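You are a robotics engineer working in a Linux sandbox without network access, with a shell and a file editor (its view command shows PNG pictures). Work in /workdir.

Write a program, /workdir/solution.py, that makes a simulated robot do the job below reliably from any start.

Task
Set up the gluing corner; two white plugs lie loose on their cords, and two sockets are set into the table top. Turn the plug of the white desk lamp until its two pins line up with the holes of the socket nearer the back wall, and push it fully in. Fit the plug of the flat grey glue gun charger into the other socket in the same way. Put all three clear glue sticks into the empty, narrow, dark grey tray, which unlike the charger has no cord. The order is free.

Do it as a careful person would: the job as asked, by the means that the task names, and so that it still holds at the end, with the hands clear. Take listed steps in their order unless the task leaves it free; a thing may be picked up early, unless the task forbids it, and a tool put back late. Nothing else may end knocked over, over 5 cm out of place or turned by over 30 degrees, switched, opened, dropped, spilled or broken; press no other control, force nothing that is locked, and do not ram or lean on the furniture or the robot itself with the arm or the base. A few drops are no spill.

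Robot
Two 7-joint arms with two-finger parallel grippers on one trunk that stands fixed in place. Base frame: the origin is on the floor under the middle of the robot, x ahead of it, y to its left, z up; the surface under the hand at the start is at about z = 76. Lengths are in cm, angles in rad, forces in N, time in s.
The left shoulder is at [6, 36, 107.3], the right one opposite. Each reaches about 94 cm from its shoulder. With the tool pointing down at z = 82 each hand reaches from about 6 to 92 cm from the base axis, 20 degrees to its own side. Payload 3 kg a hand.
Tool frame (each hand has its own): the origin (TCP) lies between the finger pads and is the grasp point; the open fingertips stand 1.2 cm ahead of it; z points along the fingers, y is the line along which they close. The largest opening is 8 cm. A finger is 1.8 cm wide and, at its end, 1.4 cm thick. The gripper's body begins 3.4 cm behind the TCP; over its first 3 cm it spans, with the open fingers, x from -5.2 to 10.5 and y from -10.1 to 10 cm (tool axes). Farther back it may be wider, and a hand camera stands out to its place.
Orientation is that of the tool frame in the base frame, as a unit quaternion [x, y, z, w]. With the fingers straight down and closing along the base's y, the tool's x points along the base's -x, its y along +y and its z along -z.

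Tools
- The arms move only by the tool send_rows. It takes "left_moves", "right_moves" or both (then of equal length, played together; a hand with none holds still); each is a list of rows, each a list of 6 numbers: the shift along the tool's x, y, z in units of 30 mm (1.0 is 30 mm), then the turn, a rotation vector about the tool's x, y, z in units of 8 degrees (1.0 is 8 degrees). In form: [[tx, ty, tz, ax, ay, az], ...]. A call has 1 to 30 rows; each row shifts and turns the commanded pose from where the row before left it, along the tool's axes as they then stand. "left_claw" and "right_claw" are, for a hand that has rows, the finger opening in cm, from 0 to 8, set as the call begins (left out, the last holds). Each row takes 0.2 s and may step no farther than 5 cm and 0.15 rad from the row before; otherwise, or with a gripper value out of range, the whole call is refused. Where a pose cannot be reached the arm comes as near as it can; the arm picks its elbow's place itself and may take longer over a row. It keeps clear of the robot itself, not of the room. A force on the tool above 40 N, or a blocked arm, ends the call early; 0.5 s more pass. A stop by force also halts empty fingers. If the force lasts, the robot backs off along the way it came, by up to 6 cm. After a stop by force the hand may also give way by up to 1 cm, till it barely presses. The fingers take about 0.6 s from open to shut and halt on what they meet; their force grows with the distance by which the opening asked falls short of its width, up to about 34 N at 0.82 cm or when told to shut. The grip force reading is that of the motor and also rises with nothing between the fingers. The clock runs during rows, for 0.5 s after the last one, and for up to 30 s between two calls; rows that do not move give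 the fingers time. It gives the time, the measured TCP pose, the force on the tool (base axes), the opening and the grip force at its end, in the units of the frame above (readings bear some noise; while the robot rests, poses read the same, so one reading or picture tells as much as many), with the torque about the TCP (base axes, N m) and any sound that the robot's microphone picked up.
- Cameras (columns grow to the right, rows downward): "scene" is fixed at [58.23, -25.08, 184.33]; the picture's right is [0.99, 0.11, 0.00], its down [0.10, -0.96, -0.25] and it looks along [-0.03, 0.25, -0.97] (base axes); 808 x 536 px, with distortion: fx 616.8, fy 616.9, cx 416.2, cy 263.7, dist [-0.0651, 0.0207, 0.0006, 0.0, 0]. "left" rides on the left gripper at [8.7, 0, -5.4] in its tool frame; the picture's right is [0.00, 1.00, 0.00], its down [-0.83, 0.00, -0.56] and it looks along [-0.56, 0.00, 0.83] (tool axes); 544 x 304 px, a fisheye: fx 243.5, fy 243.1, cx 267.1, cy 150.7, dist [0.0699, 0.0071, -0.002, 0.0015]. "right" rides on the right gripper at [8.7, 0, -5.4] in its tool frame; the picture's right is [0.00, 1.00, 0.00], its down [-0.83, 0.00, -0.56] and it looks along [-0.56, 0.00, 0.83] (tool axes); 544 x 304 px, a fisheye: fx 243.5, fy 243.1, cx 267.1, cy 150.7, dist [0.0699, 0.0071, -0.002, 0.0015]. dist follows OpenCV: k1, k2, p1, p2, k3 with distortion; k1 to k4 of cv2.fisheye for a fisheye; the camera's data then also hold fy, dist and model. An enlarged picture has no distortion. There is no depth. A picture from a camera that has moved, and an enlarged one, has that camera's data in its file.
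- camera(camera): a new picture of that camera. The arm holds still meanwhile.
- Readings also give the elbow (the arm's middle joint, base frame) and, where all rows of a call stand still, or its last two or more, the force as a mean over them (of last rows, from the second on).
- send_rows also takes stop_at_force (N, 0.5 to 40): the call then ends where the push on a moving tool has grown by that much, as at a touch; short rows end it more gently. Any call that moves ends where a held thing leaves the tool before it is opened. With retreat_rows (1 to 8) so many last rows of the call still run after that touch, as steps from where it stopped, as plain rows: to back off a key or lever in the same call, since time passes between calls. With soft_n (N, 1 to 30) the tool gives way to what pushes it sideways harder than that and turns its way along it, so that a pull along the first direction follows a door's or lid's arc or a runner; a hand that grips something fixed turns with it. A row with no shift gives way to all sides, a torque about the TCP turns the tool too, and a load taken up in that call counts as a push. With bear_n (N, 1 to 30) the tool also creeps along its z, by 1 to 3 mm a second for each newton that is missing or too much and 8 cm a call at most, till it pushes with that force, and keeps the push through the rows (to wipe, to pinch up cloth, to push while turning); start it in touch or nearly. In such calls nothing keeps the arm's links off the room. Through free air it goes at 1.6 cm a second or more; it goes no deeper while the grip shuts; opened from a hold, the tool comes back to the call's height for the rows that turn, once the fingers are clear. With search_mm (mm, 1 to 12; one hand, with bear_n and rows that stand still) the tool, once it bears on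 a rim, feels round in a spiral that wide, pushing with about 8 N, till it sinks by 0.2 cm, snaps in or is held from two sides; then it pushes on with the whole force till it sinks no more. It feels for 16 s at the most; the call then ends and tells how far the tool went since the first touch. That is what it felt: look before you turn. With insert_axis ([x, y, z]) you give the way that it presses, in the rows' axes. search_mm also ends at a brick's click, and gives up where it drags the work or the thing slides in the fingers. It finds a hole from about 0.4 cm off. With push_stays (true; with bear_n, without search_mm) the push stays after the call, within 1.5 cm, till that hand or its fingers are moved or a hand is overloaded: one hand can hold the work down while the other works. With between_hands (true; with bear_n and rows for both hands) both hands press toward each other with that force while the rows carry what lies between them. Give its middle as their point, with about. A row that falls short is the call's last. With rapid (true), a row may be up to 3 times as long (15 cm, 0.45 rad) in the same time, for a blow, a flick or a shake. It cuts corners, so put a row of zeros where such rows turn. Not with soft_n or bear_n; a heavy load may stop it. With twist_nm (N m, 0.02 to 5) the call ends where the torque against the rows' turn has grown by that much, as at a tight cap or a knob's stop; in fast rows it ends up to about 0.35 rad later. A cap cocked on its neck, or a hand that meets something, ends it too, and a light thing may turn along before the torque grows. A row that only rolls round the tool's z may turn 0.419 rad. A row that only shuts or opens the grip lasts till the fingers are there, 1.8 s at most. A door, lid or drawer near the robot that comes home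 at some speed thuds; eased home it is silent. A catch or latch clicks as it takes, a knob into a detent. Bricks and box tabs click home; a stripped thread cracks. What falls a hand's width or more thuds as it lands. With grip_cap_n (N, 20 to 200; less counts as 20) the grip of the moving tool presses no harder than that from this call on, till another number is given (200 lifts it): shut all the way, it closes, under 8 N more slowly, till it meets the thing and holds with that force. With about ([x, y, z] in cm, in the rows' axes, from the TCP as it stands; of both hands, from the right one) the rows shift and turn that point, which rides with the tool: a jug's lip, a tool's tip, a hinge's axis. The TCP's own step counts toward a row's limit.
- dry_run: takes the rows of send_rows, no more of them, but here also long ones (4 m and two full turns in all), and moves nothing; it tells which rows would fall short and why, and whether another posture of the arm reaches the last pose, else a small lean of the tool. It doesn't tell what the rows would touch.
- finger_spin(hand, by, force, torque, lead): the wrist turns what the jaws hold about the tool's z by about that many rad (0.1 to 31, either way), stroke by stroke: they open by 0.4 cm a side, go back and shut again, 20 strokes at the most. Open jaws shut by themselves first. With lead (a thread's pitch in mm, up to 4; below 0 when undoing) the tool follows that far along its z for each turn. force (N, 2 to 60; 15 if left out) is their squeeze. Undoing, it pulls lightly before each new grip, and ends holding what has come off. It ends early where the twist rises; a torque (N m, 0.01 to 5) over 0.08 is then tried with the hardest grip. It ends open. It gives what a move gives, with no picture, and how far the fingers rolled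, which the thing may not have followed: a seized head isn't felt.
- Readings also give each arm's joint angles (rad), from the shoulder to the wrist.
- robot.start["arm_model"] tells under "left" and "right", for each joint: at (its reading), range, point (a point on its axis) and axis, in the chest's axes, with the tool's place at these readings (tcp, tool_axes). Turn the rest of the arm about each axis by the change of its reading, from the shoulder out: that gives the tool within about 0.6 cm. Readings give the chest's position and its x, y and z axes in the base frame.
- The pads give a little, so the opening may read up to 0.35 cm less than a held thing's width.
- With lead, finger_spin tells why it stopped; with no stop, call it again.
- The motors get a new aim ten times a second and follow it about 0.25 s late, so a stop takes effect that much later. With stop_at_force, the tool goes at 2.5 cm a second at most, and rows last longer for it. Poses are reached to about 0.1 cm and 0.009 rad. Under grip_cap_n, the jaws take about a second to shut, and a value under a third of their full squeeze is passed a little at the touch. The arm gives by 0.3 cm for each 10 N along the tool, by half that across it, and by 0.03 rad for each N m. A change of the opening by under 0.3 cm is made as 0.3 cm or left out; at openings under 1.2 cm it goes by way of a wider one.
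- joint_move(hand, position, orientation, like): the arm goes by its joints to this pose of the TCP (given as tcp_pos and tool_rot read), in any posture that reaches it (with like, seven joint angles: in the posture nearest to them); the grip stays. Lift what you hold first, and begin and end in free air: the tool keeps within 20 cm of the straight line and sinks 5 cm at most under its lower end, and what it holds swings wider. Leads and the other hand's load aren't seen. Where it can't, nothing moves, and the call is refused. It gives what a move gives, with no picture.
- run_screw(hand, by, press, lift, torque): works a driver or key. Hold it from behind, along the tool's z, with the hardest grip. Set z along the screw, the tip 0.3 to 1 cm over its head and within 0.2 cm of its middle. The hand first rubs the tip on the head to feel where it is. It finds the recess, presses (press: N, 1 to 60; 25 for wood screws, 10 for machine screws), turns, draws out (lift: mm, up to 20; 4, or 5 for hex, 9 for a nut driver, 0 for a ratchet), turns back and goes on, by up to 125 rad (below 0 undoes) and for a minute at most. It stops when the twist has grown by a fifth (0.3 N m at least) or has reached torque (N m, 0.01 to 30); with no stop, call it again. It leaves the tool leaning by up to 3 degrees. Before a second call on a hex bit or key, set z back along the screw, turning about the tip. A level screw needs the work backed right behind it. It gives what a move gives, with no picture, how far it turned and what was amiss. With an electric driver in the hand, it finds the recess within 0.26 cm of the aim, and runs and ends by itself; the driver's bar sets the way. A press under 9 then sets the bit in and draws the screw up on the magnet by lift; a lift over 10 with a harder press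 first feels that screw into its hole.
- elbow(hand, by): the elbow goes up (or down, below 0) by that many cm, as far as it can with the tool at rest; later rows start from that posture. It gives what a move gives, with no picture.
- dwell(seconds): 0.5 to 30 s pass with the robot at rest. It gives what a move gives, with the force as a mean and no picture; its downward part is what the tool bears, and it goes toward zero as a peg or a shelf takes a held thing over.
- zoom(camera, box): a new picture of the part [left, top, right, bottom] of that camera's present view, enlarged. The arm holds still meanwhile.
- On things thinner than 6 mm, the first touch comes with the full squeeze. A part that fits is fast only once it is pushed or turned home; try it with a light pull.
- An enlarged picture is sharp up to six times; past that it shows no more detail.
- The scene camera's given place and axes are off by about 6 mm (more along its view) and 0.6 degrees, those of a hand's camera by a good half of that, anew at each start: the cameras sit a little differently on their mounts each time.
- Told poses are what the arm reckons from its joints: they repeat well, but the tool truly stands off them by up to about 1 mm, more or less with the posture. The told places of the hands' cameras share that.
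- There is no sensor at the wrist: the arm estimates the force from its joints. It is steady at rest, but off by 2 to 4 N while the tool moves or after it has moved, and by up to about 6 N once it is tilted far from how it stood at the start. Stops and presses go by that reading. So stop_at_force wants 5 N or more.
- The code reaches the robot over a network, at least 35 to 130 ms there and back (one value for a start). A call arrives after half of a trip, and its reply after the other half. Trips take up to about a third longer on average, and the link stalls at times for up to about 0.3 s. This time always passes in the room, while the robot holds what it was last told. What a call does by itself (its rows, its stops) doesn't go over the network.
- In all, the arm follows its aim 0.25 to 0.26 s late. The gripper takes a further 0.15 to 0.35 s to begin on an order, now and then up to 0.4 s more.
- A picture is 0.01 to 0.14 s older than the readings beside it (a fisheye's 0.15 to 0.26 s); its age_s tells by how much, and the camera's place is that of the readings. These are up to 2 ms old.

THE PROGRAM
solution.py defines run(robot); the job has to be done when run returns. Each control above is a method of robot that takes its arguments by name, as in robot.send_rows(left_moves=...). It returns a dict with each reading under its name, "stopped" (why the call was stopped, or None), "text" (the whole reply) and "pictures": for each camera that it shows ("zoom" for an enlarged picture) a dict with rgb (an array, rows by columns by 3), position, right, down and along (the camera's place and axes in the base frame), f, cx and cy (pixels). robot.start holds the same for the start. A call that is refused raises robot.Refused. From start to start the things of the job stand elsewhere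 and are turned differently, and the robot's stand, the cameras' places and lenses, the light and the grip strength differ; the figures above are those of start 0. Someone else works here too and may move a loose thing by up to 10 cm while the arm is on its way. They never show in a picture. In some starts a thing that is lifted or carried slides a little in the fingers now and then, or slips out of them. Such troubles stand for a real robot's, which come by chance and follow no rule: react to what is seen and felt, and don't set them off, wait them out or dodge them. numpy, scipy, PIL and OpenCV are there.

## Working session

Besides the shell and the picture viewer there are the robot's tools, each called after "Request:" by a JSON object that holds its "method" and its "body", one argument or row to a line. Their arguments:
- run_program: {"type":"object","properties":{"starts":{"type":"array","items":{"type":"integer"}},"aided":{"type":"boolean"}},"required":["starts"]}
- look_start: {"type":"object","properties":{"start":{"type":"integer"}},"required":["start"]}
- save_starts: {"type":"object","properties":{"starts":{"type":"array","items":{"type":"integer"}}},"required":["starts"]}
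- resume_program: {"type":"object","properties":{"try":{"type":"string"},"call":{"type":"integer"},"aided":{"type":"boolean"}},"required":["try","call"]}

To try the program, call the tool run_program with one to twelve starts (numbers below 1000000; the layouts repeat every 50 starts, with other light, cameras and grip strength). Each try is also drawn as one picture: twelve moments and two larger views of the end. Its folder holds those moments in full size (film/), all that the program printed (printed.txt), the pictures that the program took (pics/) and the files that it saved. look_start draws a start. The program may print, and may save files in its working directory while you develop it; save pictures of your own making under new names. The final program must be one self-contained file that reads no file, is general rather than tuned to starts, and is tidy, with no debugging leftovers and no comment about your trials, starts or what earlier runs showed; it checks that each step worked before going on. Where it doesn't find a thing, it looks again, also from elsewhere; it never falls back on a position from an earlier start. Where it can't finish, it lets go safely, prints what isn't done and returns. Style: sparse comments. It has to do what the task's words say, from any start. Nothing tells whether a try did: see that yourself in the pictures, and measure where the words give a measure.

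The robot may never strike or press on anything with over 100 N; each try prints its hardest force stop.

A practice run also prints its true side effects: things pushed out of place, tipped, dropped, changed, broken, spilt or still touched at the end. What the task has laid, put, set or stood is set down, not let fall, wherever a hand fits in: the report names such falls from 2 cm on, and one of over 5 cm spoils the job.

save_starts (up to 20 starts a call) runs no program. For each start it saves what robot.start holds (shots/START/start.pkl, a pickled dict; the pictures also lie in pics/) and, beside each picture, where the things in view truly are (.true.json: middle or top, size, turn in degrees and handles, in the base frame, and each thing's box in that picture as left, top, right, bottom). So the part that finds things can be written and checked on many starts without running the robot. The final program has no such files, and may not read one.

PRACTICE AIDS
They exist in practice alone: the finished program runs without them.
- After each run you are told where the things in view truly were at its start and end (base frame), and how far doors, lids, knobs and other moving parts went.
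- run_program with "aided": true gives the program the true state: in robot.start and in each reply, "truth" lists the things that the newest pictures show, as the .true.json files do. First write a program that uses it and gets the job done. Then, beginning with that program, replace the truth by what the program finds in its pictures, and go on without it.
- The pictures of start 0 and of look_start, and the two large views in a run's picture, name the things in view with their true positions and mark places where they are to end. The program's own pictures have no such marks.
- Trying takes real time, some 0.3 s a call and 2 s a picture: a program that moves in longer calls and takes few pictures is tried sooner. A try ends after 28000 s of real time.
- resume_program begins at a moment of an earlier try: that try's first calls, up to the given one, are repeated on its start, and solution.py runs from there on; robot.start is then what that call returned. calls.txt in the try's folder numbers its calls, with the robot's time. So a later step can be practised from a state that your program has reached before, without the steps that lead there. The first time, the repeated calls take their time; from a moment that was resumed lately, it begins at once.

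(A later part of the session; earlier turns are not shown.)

```bash
cd /workdir && cat src/j_job.py
```

```text
# ---------------------------------------------------------------- the job

PIN_ENDS = np.array([0, 0, -2.9])
AT_EDGE = np.array([-5.0, 0, -0.55])
LOOKOUTS = [(-62, 8), (-62, 40), (-38, 40), (-38, 8), (-14, 10)]
STICK_COUNT = 3


def difference(a, b):
    return norm(a.centre - b.centre), norm(rotvec(a.frame.T @ b.frame))


def squared(plug):
    """The plug without a roll that is too small to be measured."""
    x = plug.frame[:, 0]
    roll = np.clip(np.arcsin(x[2]), -0.12, 0.12)
    return Pose(plug.centre, rot(unit(np.cross(UP, x)) * roll) @ plug.frame, plug.score)


class Load:
    """A thing in a hand: its pose in the tool frame, and where it was picked up."""

    def __init__(self, plan, held, blocks):
        self.arm, self.handling, self.held, self.blocks = plan.arm, plan.handling, held, blocks
        self.origin, self.wrist = self.pose, self.arm.joints[6]

    @property
    def pose(self):
        return self.arm.pose.carrying(self.held)

    def tool_at(self, pose):
        return pose.carrying(self.held.inverse())

    def route(self, goals):
        goal, path = plan_carry(self.arm, self.blocks, self.handling, self.held.inverse(), goals)
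        if not goal:
            raise Setback("the thing cannot be carried there in this grasp")
        return goal, path

    def carry(self, path, height, shift=0.0):
        """Follows a planned path, but ends above its goal."""
        path = path.copy()
        path[-1, :3] += height * UP + shift
        path[-2, :2], path[-2, 2] = path[-1, :2], max(path[-2:, 2])
        if not self.arm.follow(path, pace=0.6):
            raise Setback("the thing slipped or was held back")


class Job:
    def __init__(self, robot):
        self.rig = Rig(robot)
        self.scene = self.load = None
        self.stowed, self.failures = 0, collections.Counter()
        self.handlings = {name: copy.deepcopy(PLUG) for name in PLUGS}
        self.jams = []

    # -- getting about

    def travel(self, arm, target, claw=None, without=()):
        gap = arm.gap if claw is None else claw
        costs, _, paths = plan_travel(arm, self.scene.blocks(*without), waypoint(target.centre, target.frame)[None], gap)
        note("travel", arm.name, target.centre, costs[0])  # dbg
        if costs[0] >= BLOCKED:
            raise Setback("there is no clear way for the arm")
        if not arm.follow(paths[0], claw):
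            raise Setback("the arm met something on its way")

    def park(self, arm, again=True):
        """Takes an arm to a place where it hides little from the overhead camera."""
        spots = [(40, 48, 106), (30, 56, 106), (42, 34, 108), (24, 62, 104), (48, 58, 108), (32, 40, 108)]
        targets = np.array([(x, arm.side * y, z, 0, 0, np.pi + arm.side * 0.26) for x, y, z in spots])
        costs, joints, paths = plan_travel(arm, self.scene.blocks(), targets, arm.gap)
        centres, radii = arm.chain.links(joints)
        centres = np.concatenate([centres, targets[:, None, :3] + 6 * UP], 1)
        eye = self.rig.overhead.wide.position
        rays = unit(self.scene.area() - eye)
        offside = norm(np.cross((centres - eye)[:, :, None], rays))
        hidden = (offside < np.r_[radii + 1, 11][:, None]).any(1).mean(1)
        best = (costs + 60 * hidden + 0.1 * np.arange(len(spots))).argmin()
        if costs[best] > 5 or hidden[best] > 0.02: note("park", arm.name, best, costs, hidden)  # dbg
        if norm(targets[best, :3] - arm.pose.centre) > 1.5 and (costs[best] >= BLOCKED or not arm.follow(paths[best])):
            if again:
                arm.unwind()
                self.park(arm, False)

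    def settle(self, arm, target):
        for _ in range(2):
            if norm(arm.pose.centre - target.centre) > 0.08 or difference(arm.pose, target)[1] > 0.015:
                arm.go(target.centre, target.frame, pace=0.5)

    # -- looking

    def find_table(self):
        camera = self.rig.overhead
        for attempt in range(3):
            for guess in table_candidates([camera.picture()])[:1 + attempt]:
                view = camera.zoom(guess.world([-SOCKET_SPACING / 2, 0, 0]), 17)
                far, near = (fit_socket(view, socket, 1.2) for socket in Scene(guess).sockets.values())
                note("table", guess.score, far.score, near.score)  # dbg
                if min(far.score, near.score) > 0.25 and far.score + near.score > 0.85:
                    self.scene = Scene(Pose(far.centre, yawed(bearing(far.centre - near.centre))))
                    return
            for arm in self.rig.arms:
                arm.go([38 - 4 * attempt, arm.side * (46 + 8 * attempt), 108])
        raise Setback("the sockets cannot be seen")

    def measure_sockets(self):
        """Places the sockets by the hand camera, and corrects the overhead camera by them."""
        arm, scene = self.rig.arms[0], self.scene
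        middle = scene.table.world([-SOCKET_SPACING / 2, 0, 0])
        out = bearing(middle - arm.chain.shoulder)
        self.travel(arm, Pose(middle - 9 * heading(out) + 18 * UP, tool_frame(out + np.pi, -0.35)), 6.0)
        arm.camera.calibrate()
        found = [fit_socket(arm.camera.zoom(socket.centre, 8), socket, 3.0) for socket in scene.sockets.values()]
        note("sockets", [s.score for s in found])  # dbg
        check("socket", found[0].centre), check("socket", found[1].centre)  # dbg
        if min(socket.score for socket in found) < 0.3:
            return
        camera = self.rig.overhead
        seen = camera.present().project([socket.centre for socket in scene.sockets.values()])
        real = np.array([socket.centre for socket in found])
        scale = np.array([0.6, 0.6, 1.0, 0.01, 0.01, 0.01])

        def misfit(x):
            view = camera.wide.corrected(*np.split(x * scale, 2))
            return np.r_[(view.project(real) - seen).ravel() * view.pixel(middle) / 0.1, x]

        camera.shift, camera.turn = np.split(optimize.least_squares(misfit, np.zeros(6)).x * scale, 2)
        frame = yawed(bearing(real[0] - real[1]))
        scene.place(Pose(real.mean(0) + frame[:, 0] * SOCKET_SPACING / 2, frame))
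        scene.read_lamp([arm.camera.picture()])

    def survey(self):
        for arm in self.rig.arms:
            self.park(arm)
        camera = self.rig.overhead
        views = Survey(camera, camera.tiles(self.scene.area(), 0.08))
        self.scene.read_lamp(views)
        self.scene.read_boxes(views)
        self.scene.read_plugs(views)
        for name, plug in self.scene.plugs.items(): check(name + " plug", plug.world([0, 0, -0.95]), plug.frame)  # dbg
        self.scene.read_sticks(views, 0.8 * (self.stowed >= STICK_COUNT))
        dump("survey", views=list(views), scene=self.scene)  # dbg

    def missing(self):
        """The readers for what is still needed but has not been seen."""
        scene = self.scene
        if len(scene.plugs) < len(PLUGS):
            yield scene.read_plugs
        if self.stowed < STICK_COUNT and not scene.tray:
            yield scene.read_boxes
        if self.stowed < STICK_COUNT and not scene.sticks:
            yield functools.partial(scene.read_sticks, least=0)

    def search(self, lookout):
        """Looks for what is missing with the nearer hand's camera, above the fingers in its picture."""
        spot, area = self.scene.table.world([*lookout, 0]), self.scene.area()
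        arm, other = sorted(self.rig.arms, key=lambda arm: norm(spot - arm.chain.shoulder))
        out = bearing(spot - arm.chain.shoulder)
        self.park(other)
        self.travel(arm, Pose(spot - 6 * heading(out) + 26 * UP, tool_frame(out + np.pi)), 6.0)
        arm.camera.calibrate()
        views = Survey(arm.camera, arm.camera.tiles(area[norm(area - spot) < 18], 0.08))
        views[0].size = views[0].size * [1, 0.7]
        for read in self.missing():
            read(views)
        note("searched", lookout, list(self.missing()) == [])  # dbg
        dump("search", views=list(views), scene=self.scene)  # dbg

    def look_at_plug(self, arm, plug):
        arm.camera.calibrate()
        view = arm.camera.zoom(plug.centre, 6)
        dump("plug", view=view, plug=plug, scene=self.scene)  # dbg
        found = fit_plug(view, plug.centre, 1.6, self.scene.floor, bearing(plug.frame[:, 0]))
        for socket in self.scene.sockets.values():
            if norm((socket.centre - plug.centre)[:2]) < 2:
                plugged = fit_plugged(view, socket)
                found = plugged if plugged.score > found.score - 0.05 else found
        note("plug seen", found.centre - plug.centre, found.score, np.degrees(found.tilt))  # dbg
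        check("plug", found.world([0, 0, -0.95]), found.frame)  # dbg
        if found.score < 0.3:
            self.scene.mirages.append(plug.centre)
            raise Setback("the plug is not where it was")
        return squared(found)

    def look_at_held_plug(self):
        arm, held = self.load.arm, self.load.held
        if not 3.1 < arm.gap < 3.9:
            raise Setback("the plug is not squarely in the fingers")
        view = arm.camera.zoom(self.load.pose.centre, 3.8)
        floor = float(self.scene.floor(self.load.pose.centre)) + 0.1
        dump("held", view=view, tool=arm.pose, held=held, floor=floor, gap=arm.gap)  # dbg
        self.load.held = fit_held_plug(view, arm.pose, held, floor)
        note("held", self.load.held.centre, "was", held.centre, np.degrees(rotvec(self.load.held.frame @ held.frame.T)), self.load.held.score)  # dbg
        check("plug", self.load.pose.world([0, 0, -0.95]), self.load.pose.frame)  # dbg

    def look_at_stick(self, arm, stick):
        arm.camera.calibrate()
        views = Survey(None, [arm.camera.zoom(stick.centre, 10)])
        dump("stick", view=views[0], stick=stick, scene=self.scene)  # dbg
        top = TopView(views, stick.centre, 0.0, (-11, 11), (-11, 11), 0.1)
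        found = [other for other in self.scene.sticks_in(top, views, 3, [stick]) if segment_gap(other, stick) < 2]
        if not found:
            self.scene.mirages.append(stick.centre)
            raise Setback("the glue stick is not where it was")
        along = found[0].local(stick.centre)[0]
        if 0.7 < abs(along) < 2:
            found[0].centre = found[0].world([along / 2, 0, 0])
        check("stick", found[0].centre, found[0].frame)  # dbg
        return found[0]

    # -- handling

    def take(self, thing, choose, look, without=()):
        """Goes over a thing, looks at it again and grasps it; returns the plan."""
        looked = False
        for _ in range(4):
            plan = choose(thing)
            if plan is None:
                raise Setback("no grasp was found")
            arm, tool = plan.arm, thing.carrying(plan.grasp)
            tool.frame = yawed(plan.skew) @ tool.frame
            note("plan", arm.name, plan.cost, "grasp", plan.grasp.centre, np.degrees(np.arcsin(plan.grasp.frame[2, 0])), "skew", np.degrees(plan.skew), "goal", self.scene.table.local(plan.goal.centre), "turn", np.degrees(plan.goal.turn))  # dbg
            shift, turn = difference(arm.pose, tool.raised(HOVER))
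            if looked and shift < 3 and turn < 0.5:
                break
            for other in self.rig.arms:
                if other is not arm and other.pose.centre[2] < TABLE_Z + 27:
                    self.park(other)
            self.travel(arm, tool.raised(HOVER), max(plan.handling.opening, 5.8), without)
            thing, looked = look(arm, thing), True
        else:
            raise Setback("the thing keeps moving")
        arm.go(tool.centre + 3 * UP, tool.frame, plan.handling.opening, pace=0.5)
        reached = arm.go(tool.centre, tool.frame, pace=0.4, stop_at_force=12)
        if not reached and arm.pose.centre[2] > tool.centre[2] + 0.5:
            raise Setback("the fingers came down on something")
        arm.grip(0)
        self.load = Load(plan, arm.pose.inverse().carrying(tool.carrying(plan.grasp.inverse())),
                         self.scene.blocks(*without))
        return plan

    def let_go(self):
        load, self.load = self.load, None
        load.arm.grip(load.handling.release)
        load.arm.go(load.arm.pose.centre + HOVER * UP, pace=0.5)

    def set_down(self, goals):
        """Leaves the thing in hand on the table, at the best of some places."""
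        _, path = self.load.route(goals)
        self.load.carry(path, 0.8)
        self.load.arm.go(path[-1, :3], pace=0.3, stop_at_force=10)
        self.let_go()

    def recover(self):
        """Puts back what a hand still holds, and lifts the hands off the table."""
        load = self.load
        if load and load.arm.gap > 0.25:
            arm = load.arm
            if norm(load.pose.centre - load.origin.centre) > 0.5:
                back = min(goals_at(load.pose, load.origin), key=lambda goal: abs(arm.joints[6] - load.wrist - goal.turn))
                try:
                    return self.set_down([back])
                except Setback:
                    arm.go(arm.pose.centre + (load.origin.centre - load.pose.centre)[2] * UP, pace=0.3, stop_at_force=10)
            self.let_go()
        self.load = None
        for arm in self.rig.arms:
            if arm.pose.centre[2] < TABLE_Z + 8:
                arm.go(arm.pose.centre + HOVER * UP, pace=0.5)

    # -- plugs

    def plug_goals(self, endings, plug):
        """The ways for a plug into its socket: upright, a little aslant, or pivoted at the plate's edge first."""
        outward, across, _ = self.scene.table.frame.T
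        goals = []
        for ending in endings:
            seat = ending.seat
            turn = ending.turn - wrap(bearing(plug.frame[:, 0]) - bearing(ending.start.frame[:, 0]))
            cost = ending.cost + 6 * sum(max(difference(seat, jam)) < 1.5 for jam in self.jams)

            def pitched(pitch, pins):
                frame = rot(-across * pitch) @ seat.frame
                return Pose(pins - frame @ PIN_ENDS, frame)

            edge = seat.centre - SEATED + self.scene.table.frame @ AT_EDGE
            goals += [Goal(pitched(pitch, seat.world(PIN_ENDS)), cost + 20 * abs(pitch), turn, ending)
                      for pitch in (0, -0.09, 0.09)]
            goals += [Goal(pitched(pitch, edge), cost + 5, turn, ending, facing)
                      for facing in (outward, -outward) for pitch in (0, 0.25, 0.5)]
        return goals

    def handier_goals(self, arm, blocks, name, endings, plug):
        """Places near a plug where it can be grasped squarely, even after its cord has sprung back."""
        scene, cord = self.scene, self.scene.cord(name)
        shifts = [np.zeros(3)] + [far * heading(way) for far in (3, 6, 9, 12) for way in np.arange(8) * np.pi / 4]
        moves = [shift + turn * UP for shift in shifts for turn in np.radians(np.arange(-90, 91, 30))
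                 if scene.vacant(blocks, plug.centre + shift, 3.0)]
        if not moves:
            return []
        trail = cord.carry(np.array(moves))
        lasting = cord.ends(cord.release(trail[-1]))[:, 0] - cord.ends(cord.rest)[:, 0]
        efforts = norm(np.multiply(moves, [0.3, 0.3, 1])) + scene.upset(name, cord, trail)
        goals = []
        for k in np.argsort(efforts):
            poses = [Pose(plug.centre + move * [1, 1, 0], yawed(move[2]) @ plug.frame) for move in (lasting[k], moves[k])]
            costs = []
            for pose in poses:
                if sum(costs) < BLOCKED:
                    costs.append(pairings(arm, blocks, PLUG, pose, self.plug_goals(endings, pose))[2].min(initial=np.inf))
            if sum(costs) < BLOCKED:
                goals.append(Goal(poses[1], np.mean(costs) + efforts[k] + 8, moves[k][2]))
                if len(goals) == 24:
                    break
        return goals

    def plan_plug(self, blocks, name, endings, plug):
        arms = self.rig.arms[:1]
        skews = np.radians([0, -11, 11, -22, 22])
        plan = plan_move(arms, blocks, self.handlings[name], plug, self.plug_goals(endings, plug), skews)
        if plan and plan.cost < 22:
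            return plan
        goals = self.handier_goals(arms[0], blocks, name, endings, plug)
        return goals and plan_move(arms, blocks, PLUG_CORNERS, plug, goals, limit=plan.cost if plan else BLOCKED) or plan

    def connect(self, name):
        """Takes a plug to its socket and pushes it home."""
        scene, socket, own = self.scene, self.scene.sockets[name], [name + " plug"]
        if name == "charger" and scene.charger_gap(socket.centre) < 5:
            own.append("charger")
        blocks, endings = scene.blocks(*own), scene.endings(name, self.rig.arms[0].chain.shoulder)
        plan = self.take(squared(scene.plugs[name]), lambda plug: self.plan_plug(blocks, name, endings, plug),
                         self.look_at_plug, own)
        arm, load = plan.arm, self.load
        if plan.handling is PLUG_CORNERS:
            return self.set_down([plan.goal])
        plan.grasp.score += 2
        self.look_at_held_plug()
        if norm(load.held.centre) > 2.2:
            raise Setback("the fingers hold the plug too near its edge")
        arm.go(arm.pose.centre + 2.5 * UP, pace=0.5)
        for _ in range(6):
            self.look_at_held_plug()
            goal, path = load.route(self.plug_goals(endings, load.pose))
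            seat = goal.ending.seat
            endings = [Ending(seat, 0.0, seat, 0.0, NOWHERE)]
            note("pivot" if goal.facing.any() else "seat", "tilt", np.degrees(goal.tilt), "via", scene.table.local(goal.via))  # dbg
            if goal.facing.any():
                self.pivot(socket, goal, path)
            elif self.align(socket, goal, path) and self.insert(name, seat):
                return
            arm.go(arm.pose.centre + 3 * UP, pace=0.3)
        raise Setback("the pins do not find the holes")

    def pivot(self, socket, goal, path):
        """Turns the plug in the fingers: the plate's edge holds its pins back while the hand moves over them."""
        load, arm = self.load, self.load.arm
        load.carry(path, 2)
        self.look_at_held_plug()
        grasp, seat = load.held.inverse(), goal.ending.seat
        frames, costs = lean_costs(arm, load.blocks, seat.world([grasp.centre]), goal.facing)
        beyond = rot(0.25 * socket.frame[:, 1])
        shares = np.r_[0, np.linspace(0, 1, 7)][:, None]
        tools, plugs = (rot(shares * rotvec(beyond @ end @ start.T)) @ start
                        for start, end in ((arm.pose.frame, frames[costs.argmin()]), (load.pose.frame, seat.frame)))
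        pins = socket.world(AT_EDGE + np.outer([0, 0.7, 0.85, 0.95, 0.95, 0.95, 0.95, 0.95], [1, 0, 0]))
        path = np.concatenate([[arm.point], waypoint(pins + plugs @ (grasp.centre - PIN_ENDS), tools)])
        path[:, 5] = np.unwrap(path[:, 5])
        arm.follow(path, pace=0.3)
        arm.nudge(np.zeros(3)); note("pivoted", arm.force, arm.pose.centre - path[-1, :3], "lean", np.degrees(np.arcsin(tools[[0, -1], 2, 0])), "rel", np.degrees(rotvec(tools[-1].T @ plugs[-1] @ load.held.frame.T)))  # dbg
        likely = tools[5].T @ plugs[5]
        load.held = Pose(-likely @ grasp.centre, likely)
        arm.go(arm.pose.centre - 1.0 * socket.frame[:, 0], pace=0.3)

    def align(self, socket, goal, path):
        """Brings the pins just over the holes, as the hand camera sees both; False if the plug slipped too far."""
        load, arm = self.load, self.load.arm
        planned = load.tool_at(goal)
        lens = planned.world(arm.camera.place) - goal.centre
        ahead, lift = unit(lens * [1, 1, 0]), 5.0
        shadow = max(dot(lens, ahead) + (2 - dot(lens, ahead)) * (lens[2] + lift + 1.2) / (lens[2] + z) for z in (-1.2, 1.2))
        load.carry(path, lift, -ahead * np.clip(shadow + 2.7, 0, 5))
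        view = arm.camera.zoom(socket.centre, 5.5)
        dump("socket", view=view, socket=socket)  # dbg
        found = fit_socket(view, socket, 0.8)
        note("socket seen", found.centre - socket.centre, np.degrees(rotvec(found.frame @ socket.frame.T))[2], found.score)  # dbg
        check("socket", found.centre)  # dbg
        shift = (found.centre - socket.centre) * (found.score > 0.3)
        goal.ending.seat.centre += shift
        for height in (1.5, 0.5):
            self.look_at_held_plug()
            target = load.tool_at(goal)
            if norm(rotvec(target.frame.T @ planned.frame)) > 0.14:
                return False
            target.frame = rot(rotvec(target.frame @ planned.frame.T) * [0.5, 0.5, 1]) @ planned.frame
            pins = goal.world(PIN_ENDS) + shift + (PIN_LENGTH + height) * UP
            target.centre = pins - target.frame @ load.held.world(PIN_ENDS)
            arm.go(target.centre, target.frame, pace=0.4)
        self.settle(arm, target)
        return True

    def push(self, arm, rest, limit):
        """Pushes down up to a force, giving way sideways, and eases off again; True if something snapped in."""
        aim, give, side, snapped = arm.pose.centre[2], 1 / 60, np.zeros(3), False
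        for _ in range(14):
            push = arm.force - rest
            if push[2] > (15 if snapped else limit):
                break
            give *= 0.4 if dot(push, side) < -16 else 1
            side, step = push * [1, 1, 0], np.clip((36 - push[2]) / 30, 0.1, 0.4)
            reply = arm.nudge(np.clip(give * side, -0.2, 0.2) - step * UP)
            aim, snapped = aim - step, snapped or "snap" in reply["text"]
            note("push", arm.pose.centre[2], arm.force - rest, snapped)  # dbg
            if reply["stopped"]:
                return snapped
        arm.nudge((arm.pose.centre[2] - aim) * UP)
        note("eased", arm.pose.centre[2], arm.force - rest)  # dbg
        return snapped

    def insert(self, name, seat):
        """Feels the pins into the holes and pushes the plug home; False if the holes were missed."""
        scene, load, arm = self.scene, self.load, self.load.arm
        depth = lambda: seat.centre[2] + PIN_LENGTH - load.pose.centre[2]
        arm.nudge(np.zeros(3))
        rest = arm.force
        heard = arm.nudge(-1.6 * UP, stop_at_force=10)["text"]
        note("touch", depth(), arm.force - rest)  # dbg
        if depth() < -0.6:
            raise Setback("something lies on the socket")
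        if depth() < 0.45:
            heard += arm.send(np.zeros((2, 6)), bear_n=12, search_mm=5, insert_axis=(-UP @ arm.pose.frame).tolist())["text"]
            note("search", depth(), arm.force - rest)  # dbg
        straight = abs(load.held.inverse().centre[1]) < 0.9
        snapped = self.push(arm, rest, 0 if depth() < 0.35 else 33 if straight else 14) or "snap" in heard
        self.look_at_held_plug()
        reached = depth()
        note("end", reached, arm.force - rest, snapped)  # dbg
        if not snapped and reached < 0.5:
            return False
        self.let_go()
        scene.plugs[name] = seat.raised(max(PIN_LENGTH - reached, 0))
        if (not snapped or reached < PIN_LENGTH - 0.22) and not self.press(arm, name, seat, snapped):
            self.jams.append(seat)
            raise Setback("the plug does not go fully in")
        scene.plugs[name] = scene.homes[name] = seat
        return True

    def press(self, arm, name, seat, snapped):
        """Pushes a plug that stands in its holes home with the shut fingertips; True if it got there."""
        top = seat.world(SEATED)
        tool, tip = plan_press(arm, self.scene.blocks(name + " plug"), top)
        if not tool:
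            raise Setback("the top of the plug is out of reach")
        note("press lean", np.degrees(tool.tilt) - 180)  # dbg
        self.travel(arm, tool.raised(4), 0.0)
        self.settle(arm, tool.raised(PIN_LENGTH + 0.3))
        arm.nudge(np.zeros(3))
        rest = arm.force
        heard = arm.nudge(-(PIN_LENGTH + 0.3) * UP, stop_at_force=10)["text"]
        note("press touch", arm.pose.world(tip) - top, arm.force - rest)  # dbg
        snapped = self.push(arm, rest, 33) or snapped or "snap" in heard
        felt = arm.pose.world(tip)[2] - top[2]
        note("pressed", arm.pose.world(tip) - top, snapped)  # dbg
        arm.go(arm.pose.centre + 2 * UP, pace=0.5)
        arm.go(arm.pose.centre + 5 * UP, claw=PLUG.opening, pace=0.5)
        seen = fit_plugged(arm.camera.zoom(top, 5), self.scene.sockets[name])
        note("press seen", seen.centre - seat.centre, seen.score); check("plug", seen.world([0, 0, -0.95]), seen.frame)  # dbg
        return seen.score > 0.25 and min(felt, seen.centre[2] - seat.centre[2]) < (0.25 if snapped else 0.12)

    # -- glue sticks

    def tray_goals(self, stick):
        tray = self.scene.tray
        local = [0, (-0.7, 0.7, 0)[self.stowed % 3], -0.3 + 0.75 * (self.stowed > 0)]
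        return [goal for turn in (0, np.pi) for goal in goals_at(stick, Pose(tray.world(local), tray.frame @ yawed(turn)))]

    def stow(self, stick):
        scene = self.scene
        blocks = scene.blocks("tray")

        def choose(stick):
            arms, goals = self.rig.arms, self.tray_goals(stick)
            plan = (plan_move(arms, blocks, STICK, stick, goals)
                    or plan_move(arms, blocks, STICK_ASKEW, stick, goals, np.radians([-20, 20, -40, 40])))
            scene.mirages += [stick.centre] * (plan is None)
            return plan

        arm = self.take(stick, choose, self.look_at_stick, ("tray",)).arm
        load = self.load
        if not 0.25 < arm.gap < 1.0:
            raise Setback("the glue stick is not in the fingers")
        load.held.centre[1] = 0
        goal, path = load.route(self.tray_goals(load.pose))
        load.carry(path, 3.5)
        view = arm.camera.zoom(scene.tray.centre, 11)
        dump("tray", view=view, tray=scene.tray, tool=arm.pose, held=load.held, scene=scene)  # dbg
        tray = fit_tray(view, scene.tray, (4, 2))
        note("tray", tray.centre - scene.tray.centre, tray.score, arm.gap)  # dbg
        check("tray", tray.centre, tray.frame)  # dbg
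        check("stick", load.pose.centre, load.pose.frame)  # dbg
        if tray.score < 0.5 or norm(tray.centre - scene.tray.centre) > 1.5:
            scene.tray = None
            raise Setback("the tray is not where it was")
        target = load.tool_at(tray.carrying(scene.tray.inverse().carrying(goal)))
        scene.tray = tray
        self.settle(arm, target.raised(2.5))
        arm.go(target.centre, target.frame, pace=0.3, stop_at_force=10)
        self.let_go()
        dump("stowed", view=arm.camera.zoom(scene.tray.centre, 9), tray=tray, tool=arm.pose)  # dbg
        self.stowed += 1

    def stow_sticks(self):
        for stick in self.scene.sticks[:max(STICK_COUNT - self.stowed, 1)]:
            self.stow(stick)
            self.failures["sticks"] = 0

    # -- the whole job

    def hindrance(self, name):
        """How much the other plug, its cord and the charger are in this one's way."""
        scene = self.scene
        points = [point for other in scene.plugs if other != name and not scene.seated(other)
                  for point in (scene.plugs[other].centre, *scene.cords[other])]
        gaps = [norm((np.array(points) - place.centre)[:, :2]).min() if points else np.inf
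                for place in (scene.sockets[name], scene.plugs[name])]
        covered = name == "lamp" and not scene.seated("charger") and scene.charger_gap(
            np.array([scene.sockets[name].centre, *scene.cords[name]])) < 1
        return 0.8 * (gaps[0] < 3.5) + 0.5 * (gaps[1] < 3.5) + covered

    def steps(self):
        """What can be done next, each with its rank and name."""
        scene, steps = self.scene, []
        if scene.sticks and scene.tray and self.stowed < STICK_COUNT + 2:
            steps.append((0.0, "sticks", self.stow_sticks))
        for k, name in enumerate(PLUGS):
            if name in scene.plugs and not scene.seated(name):
                steps.append((0.1 + 0.1 * k + self.hindrance(name), name, functools.partial(self.connect, name)))
        return [(rank + 0.6 * self.failures[name], name, act) for rank, name, act in steps if self.failures[name] < 6]

    def next_step(self):
        self.survey()
        for lookout in LOOKOUTS:
            if not self.steps() and any(self.missing()):
                with contextlib.suppress(Setback):
                    self.search(lookout)
        return min(self.steps(), default=None)

    def undone(self):
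        left = [f"the {name}'s plug is not in its socket" for name in PLUGS
                if not (self.scene and self.scene.seated(name))]
        return left + ["not all glue sticks are in the tray"] * (self.stowed < STICK_COUNT)

    def work(self):
        self.find_table()
        self.measure_sockets()
        for _, name, act in itertools.islice(iter(self.next_step, None), 24):
            note("STEP", name)  # dbg
            try:
                act()
            except Setback as setback:
                print(f"Setback ({name}): {setback}")
                note("SETBACK", setback)  # dbg
                self.failures[name] += 1
                self.recover()
                if self.failures[name] == 3:
                    for arm in self.rig.arms:
                        arm.unwind()
        dump("final", view=self.rig.overhead.zoom(self.scene.table.world([-20, 10, 0]), 26))  # dbg


def run(robot):
    job = Job(robot)
    try:
        job.work()
    except Setback as setback:
        print("Giving up:", setback)
        job.recover()
    for line in job.undone():
        print("Not done:", line)
```

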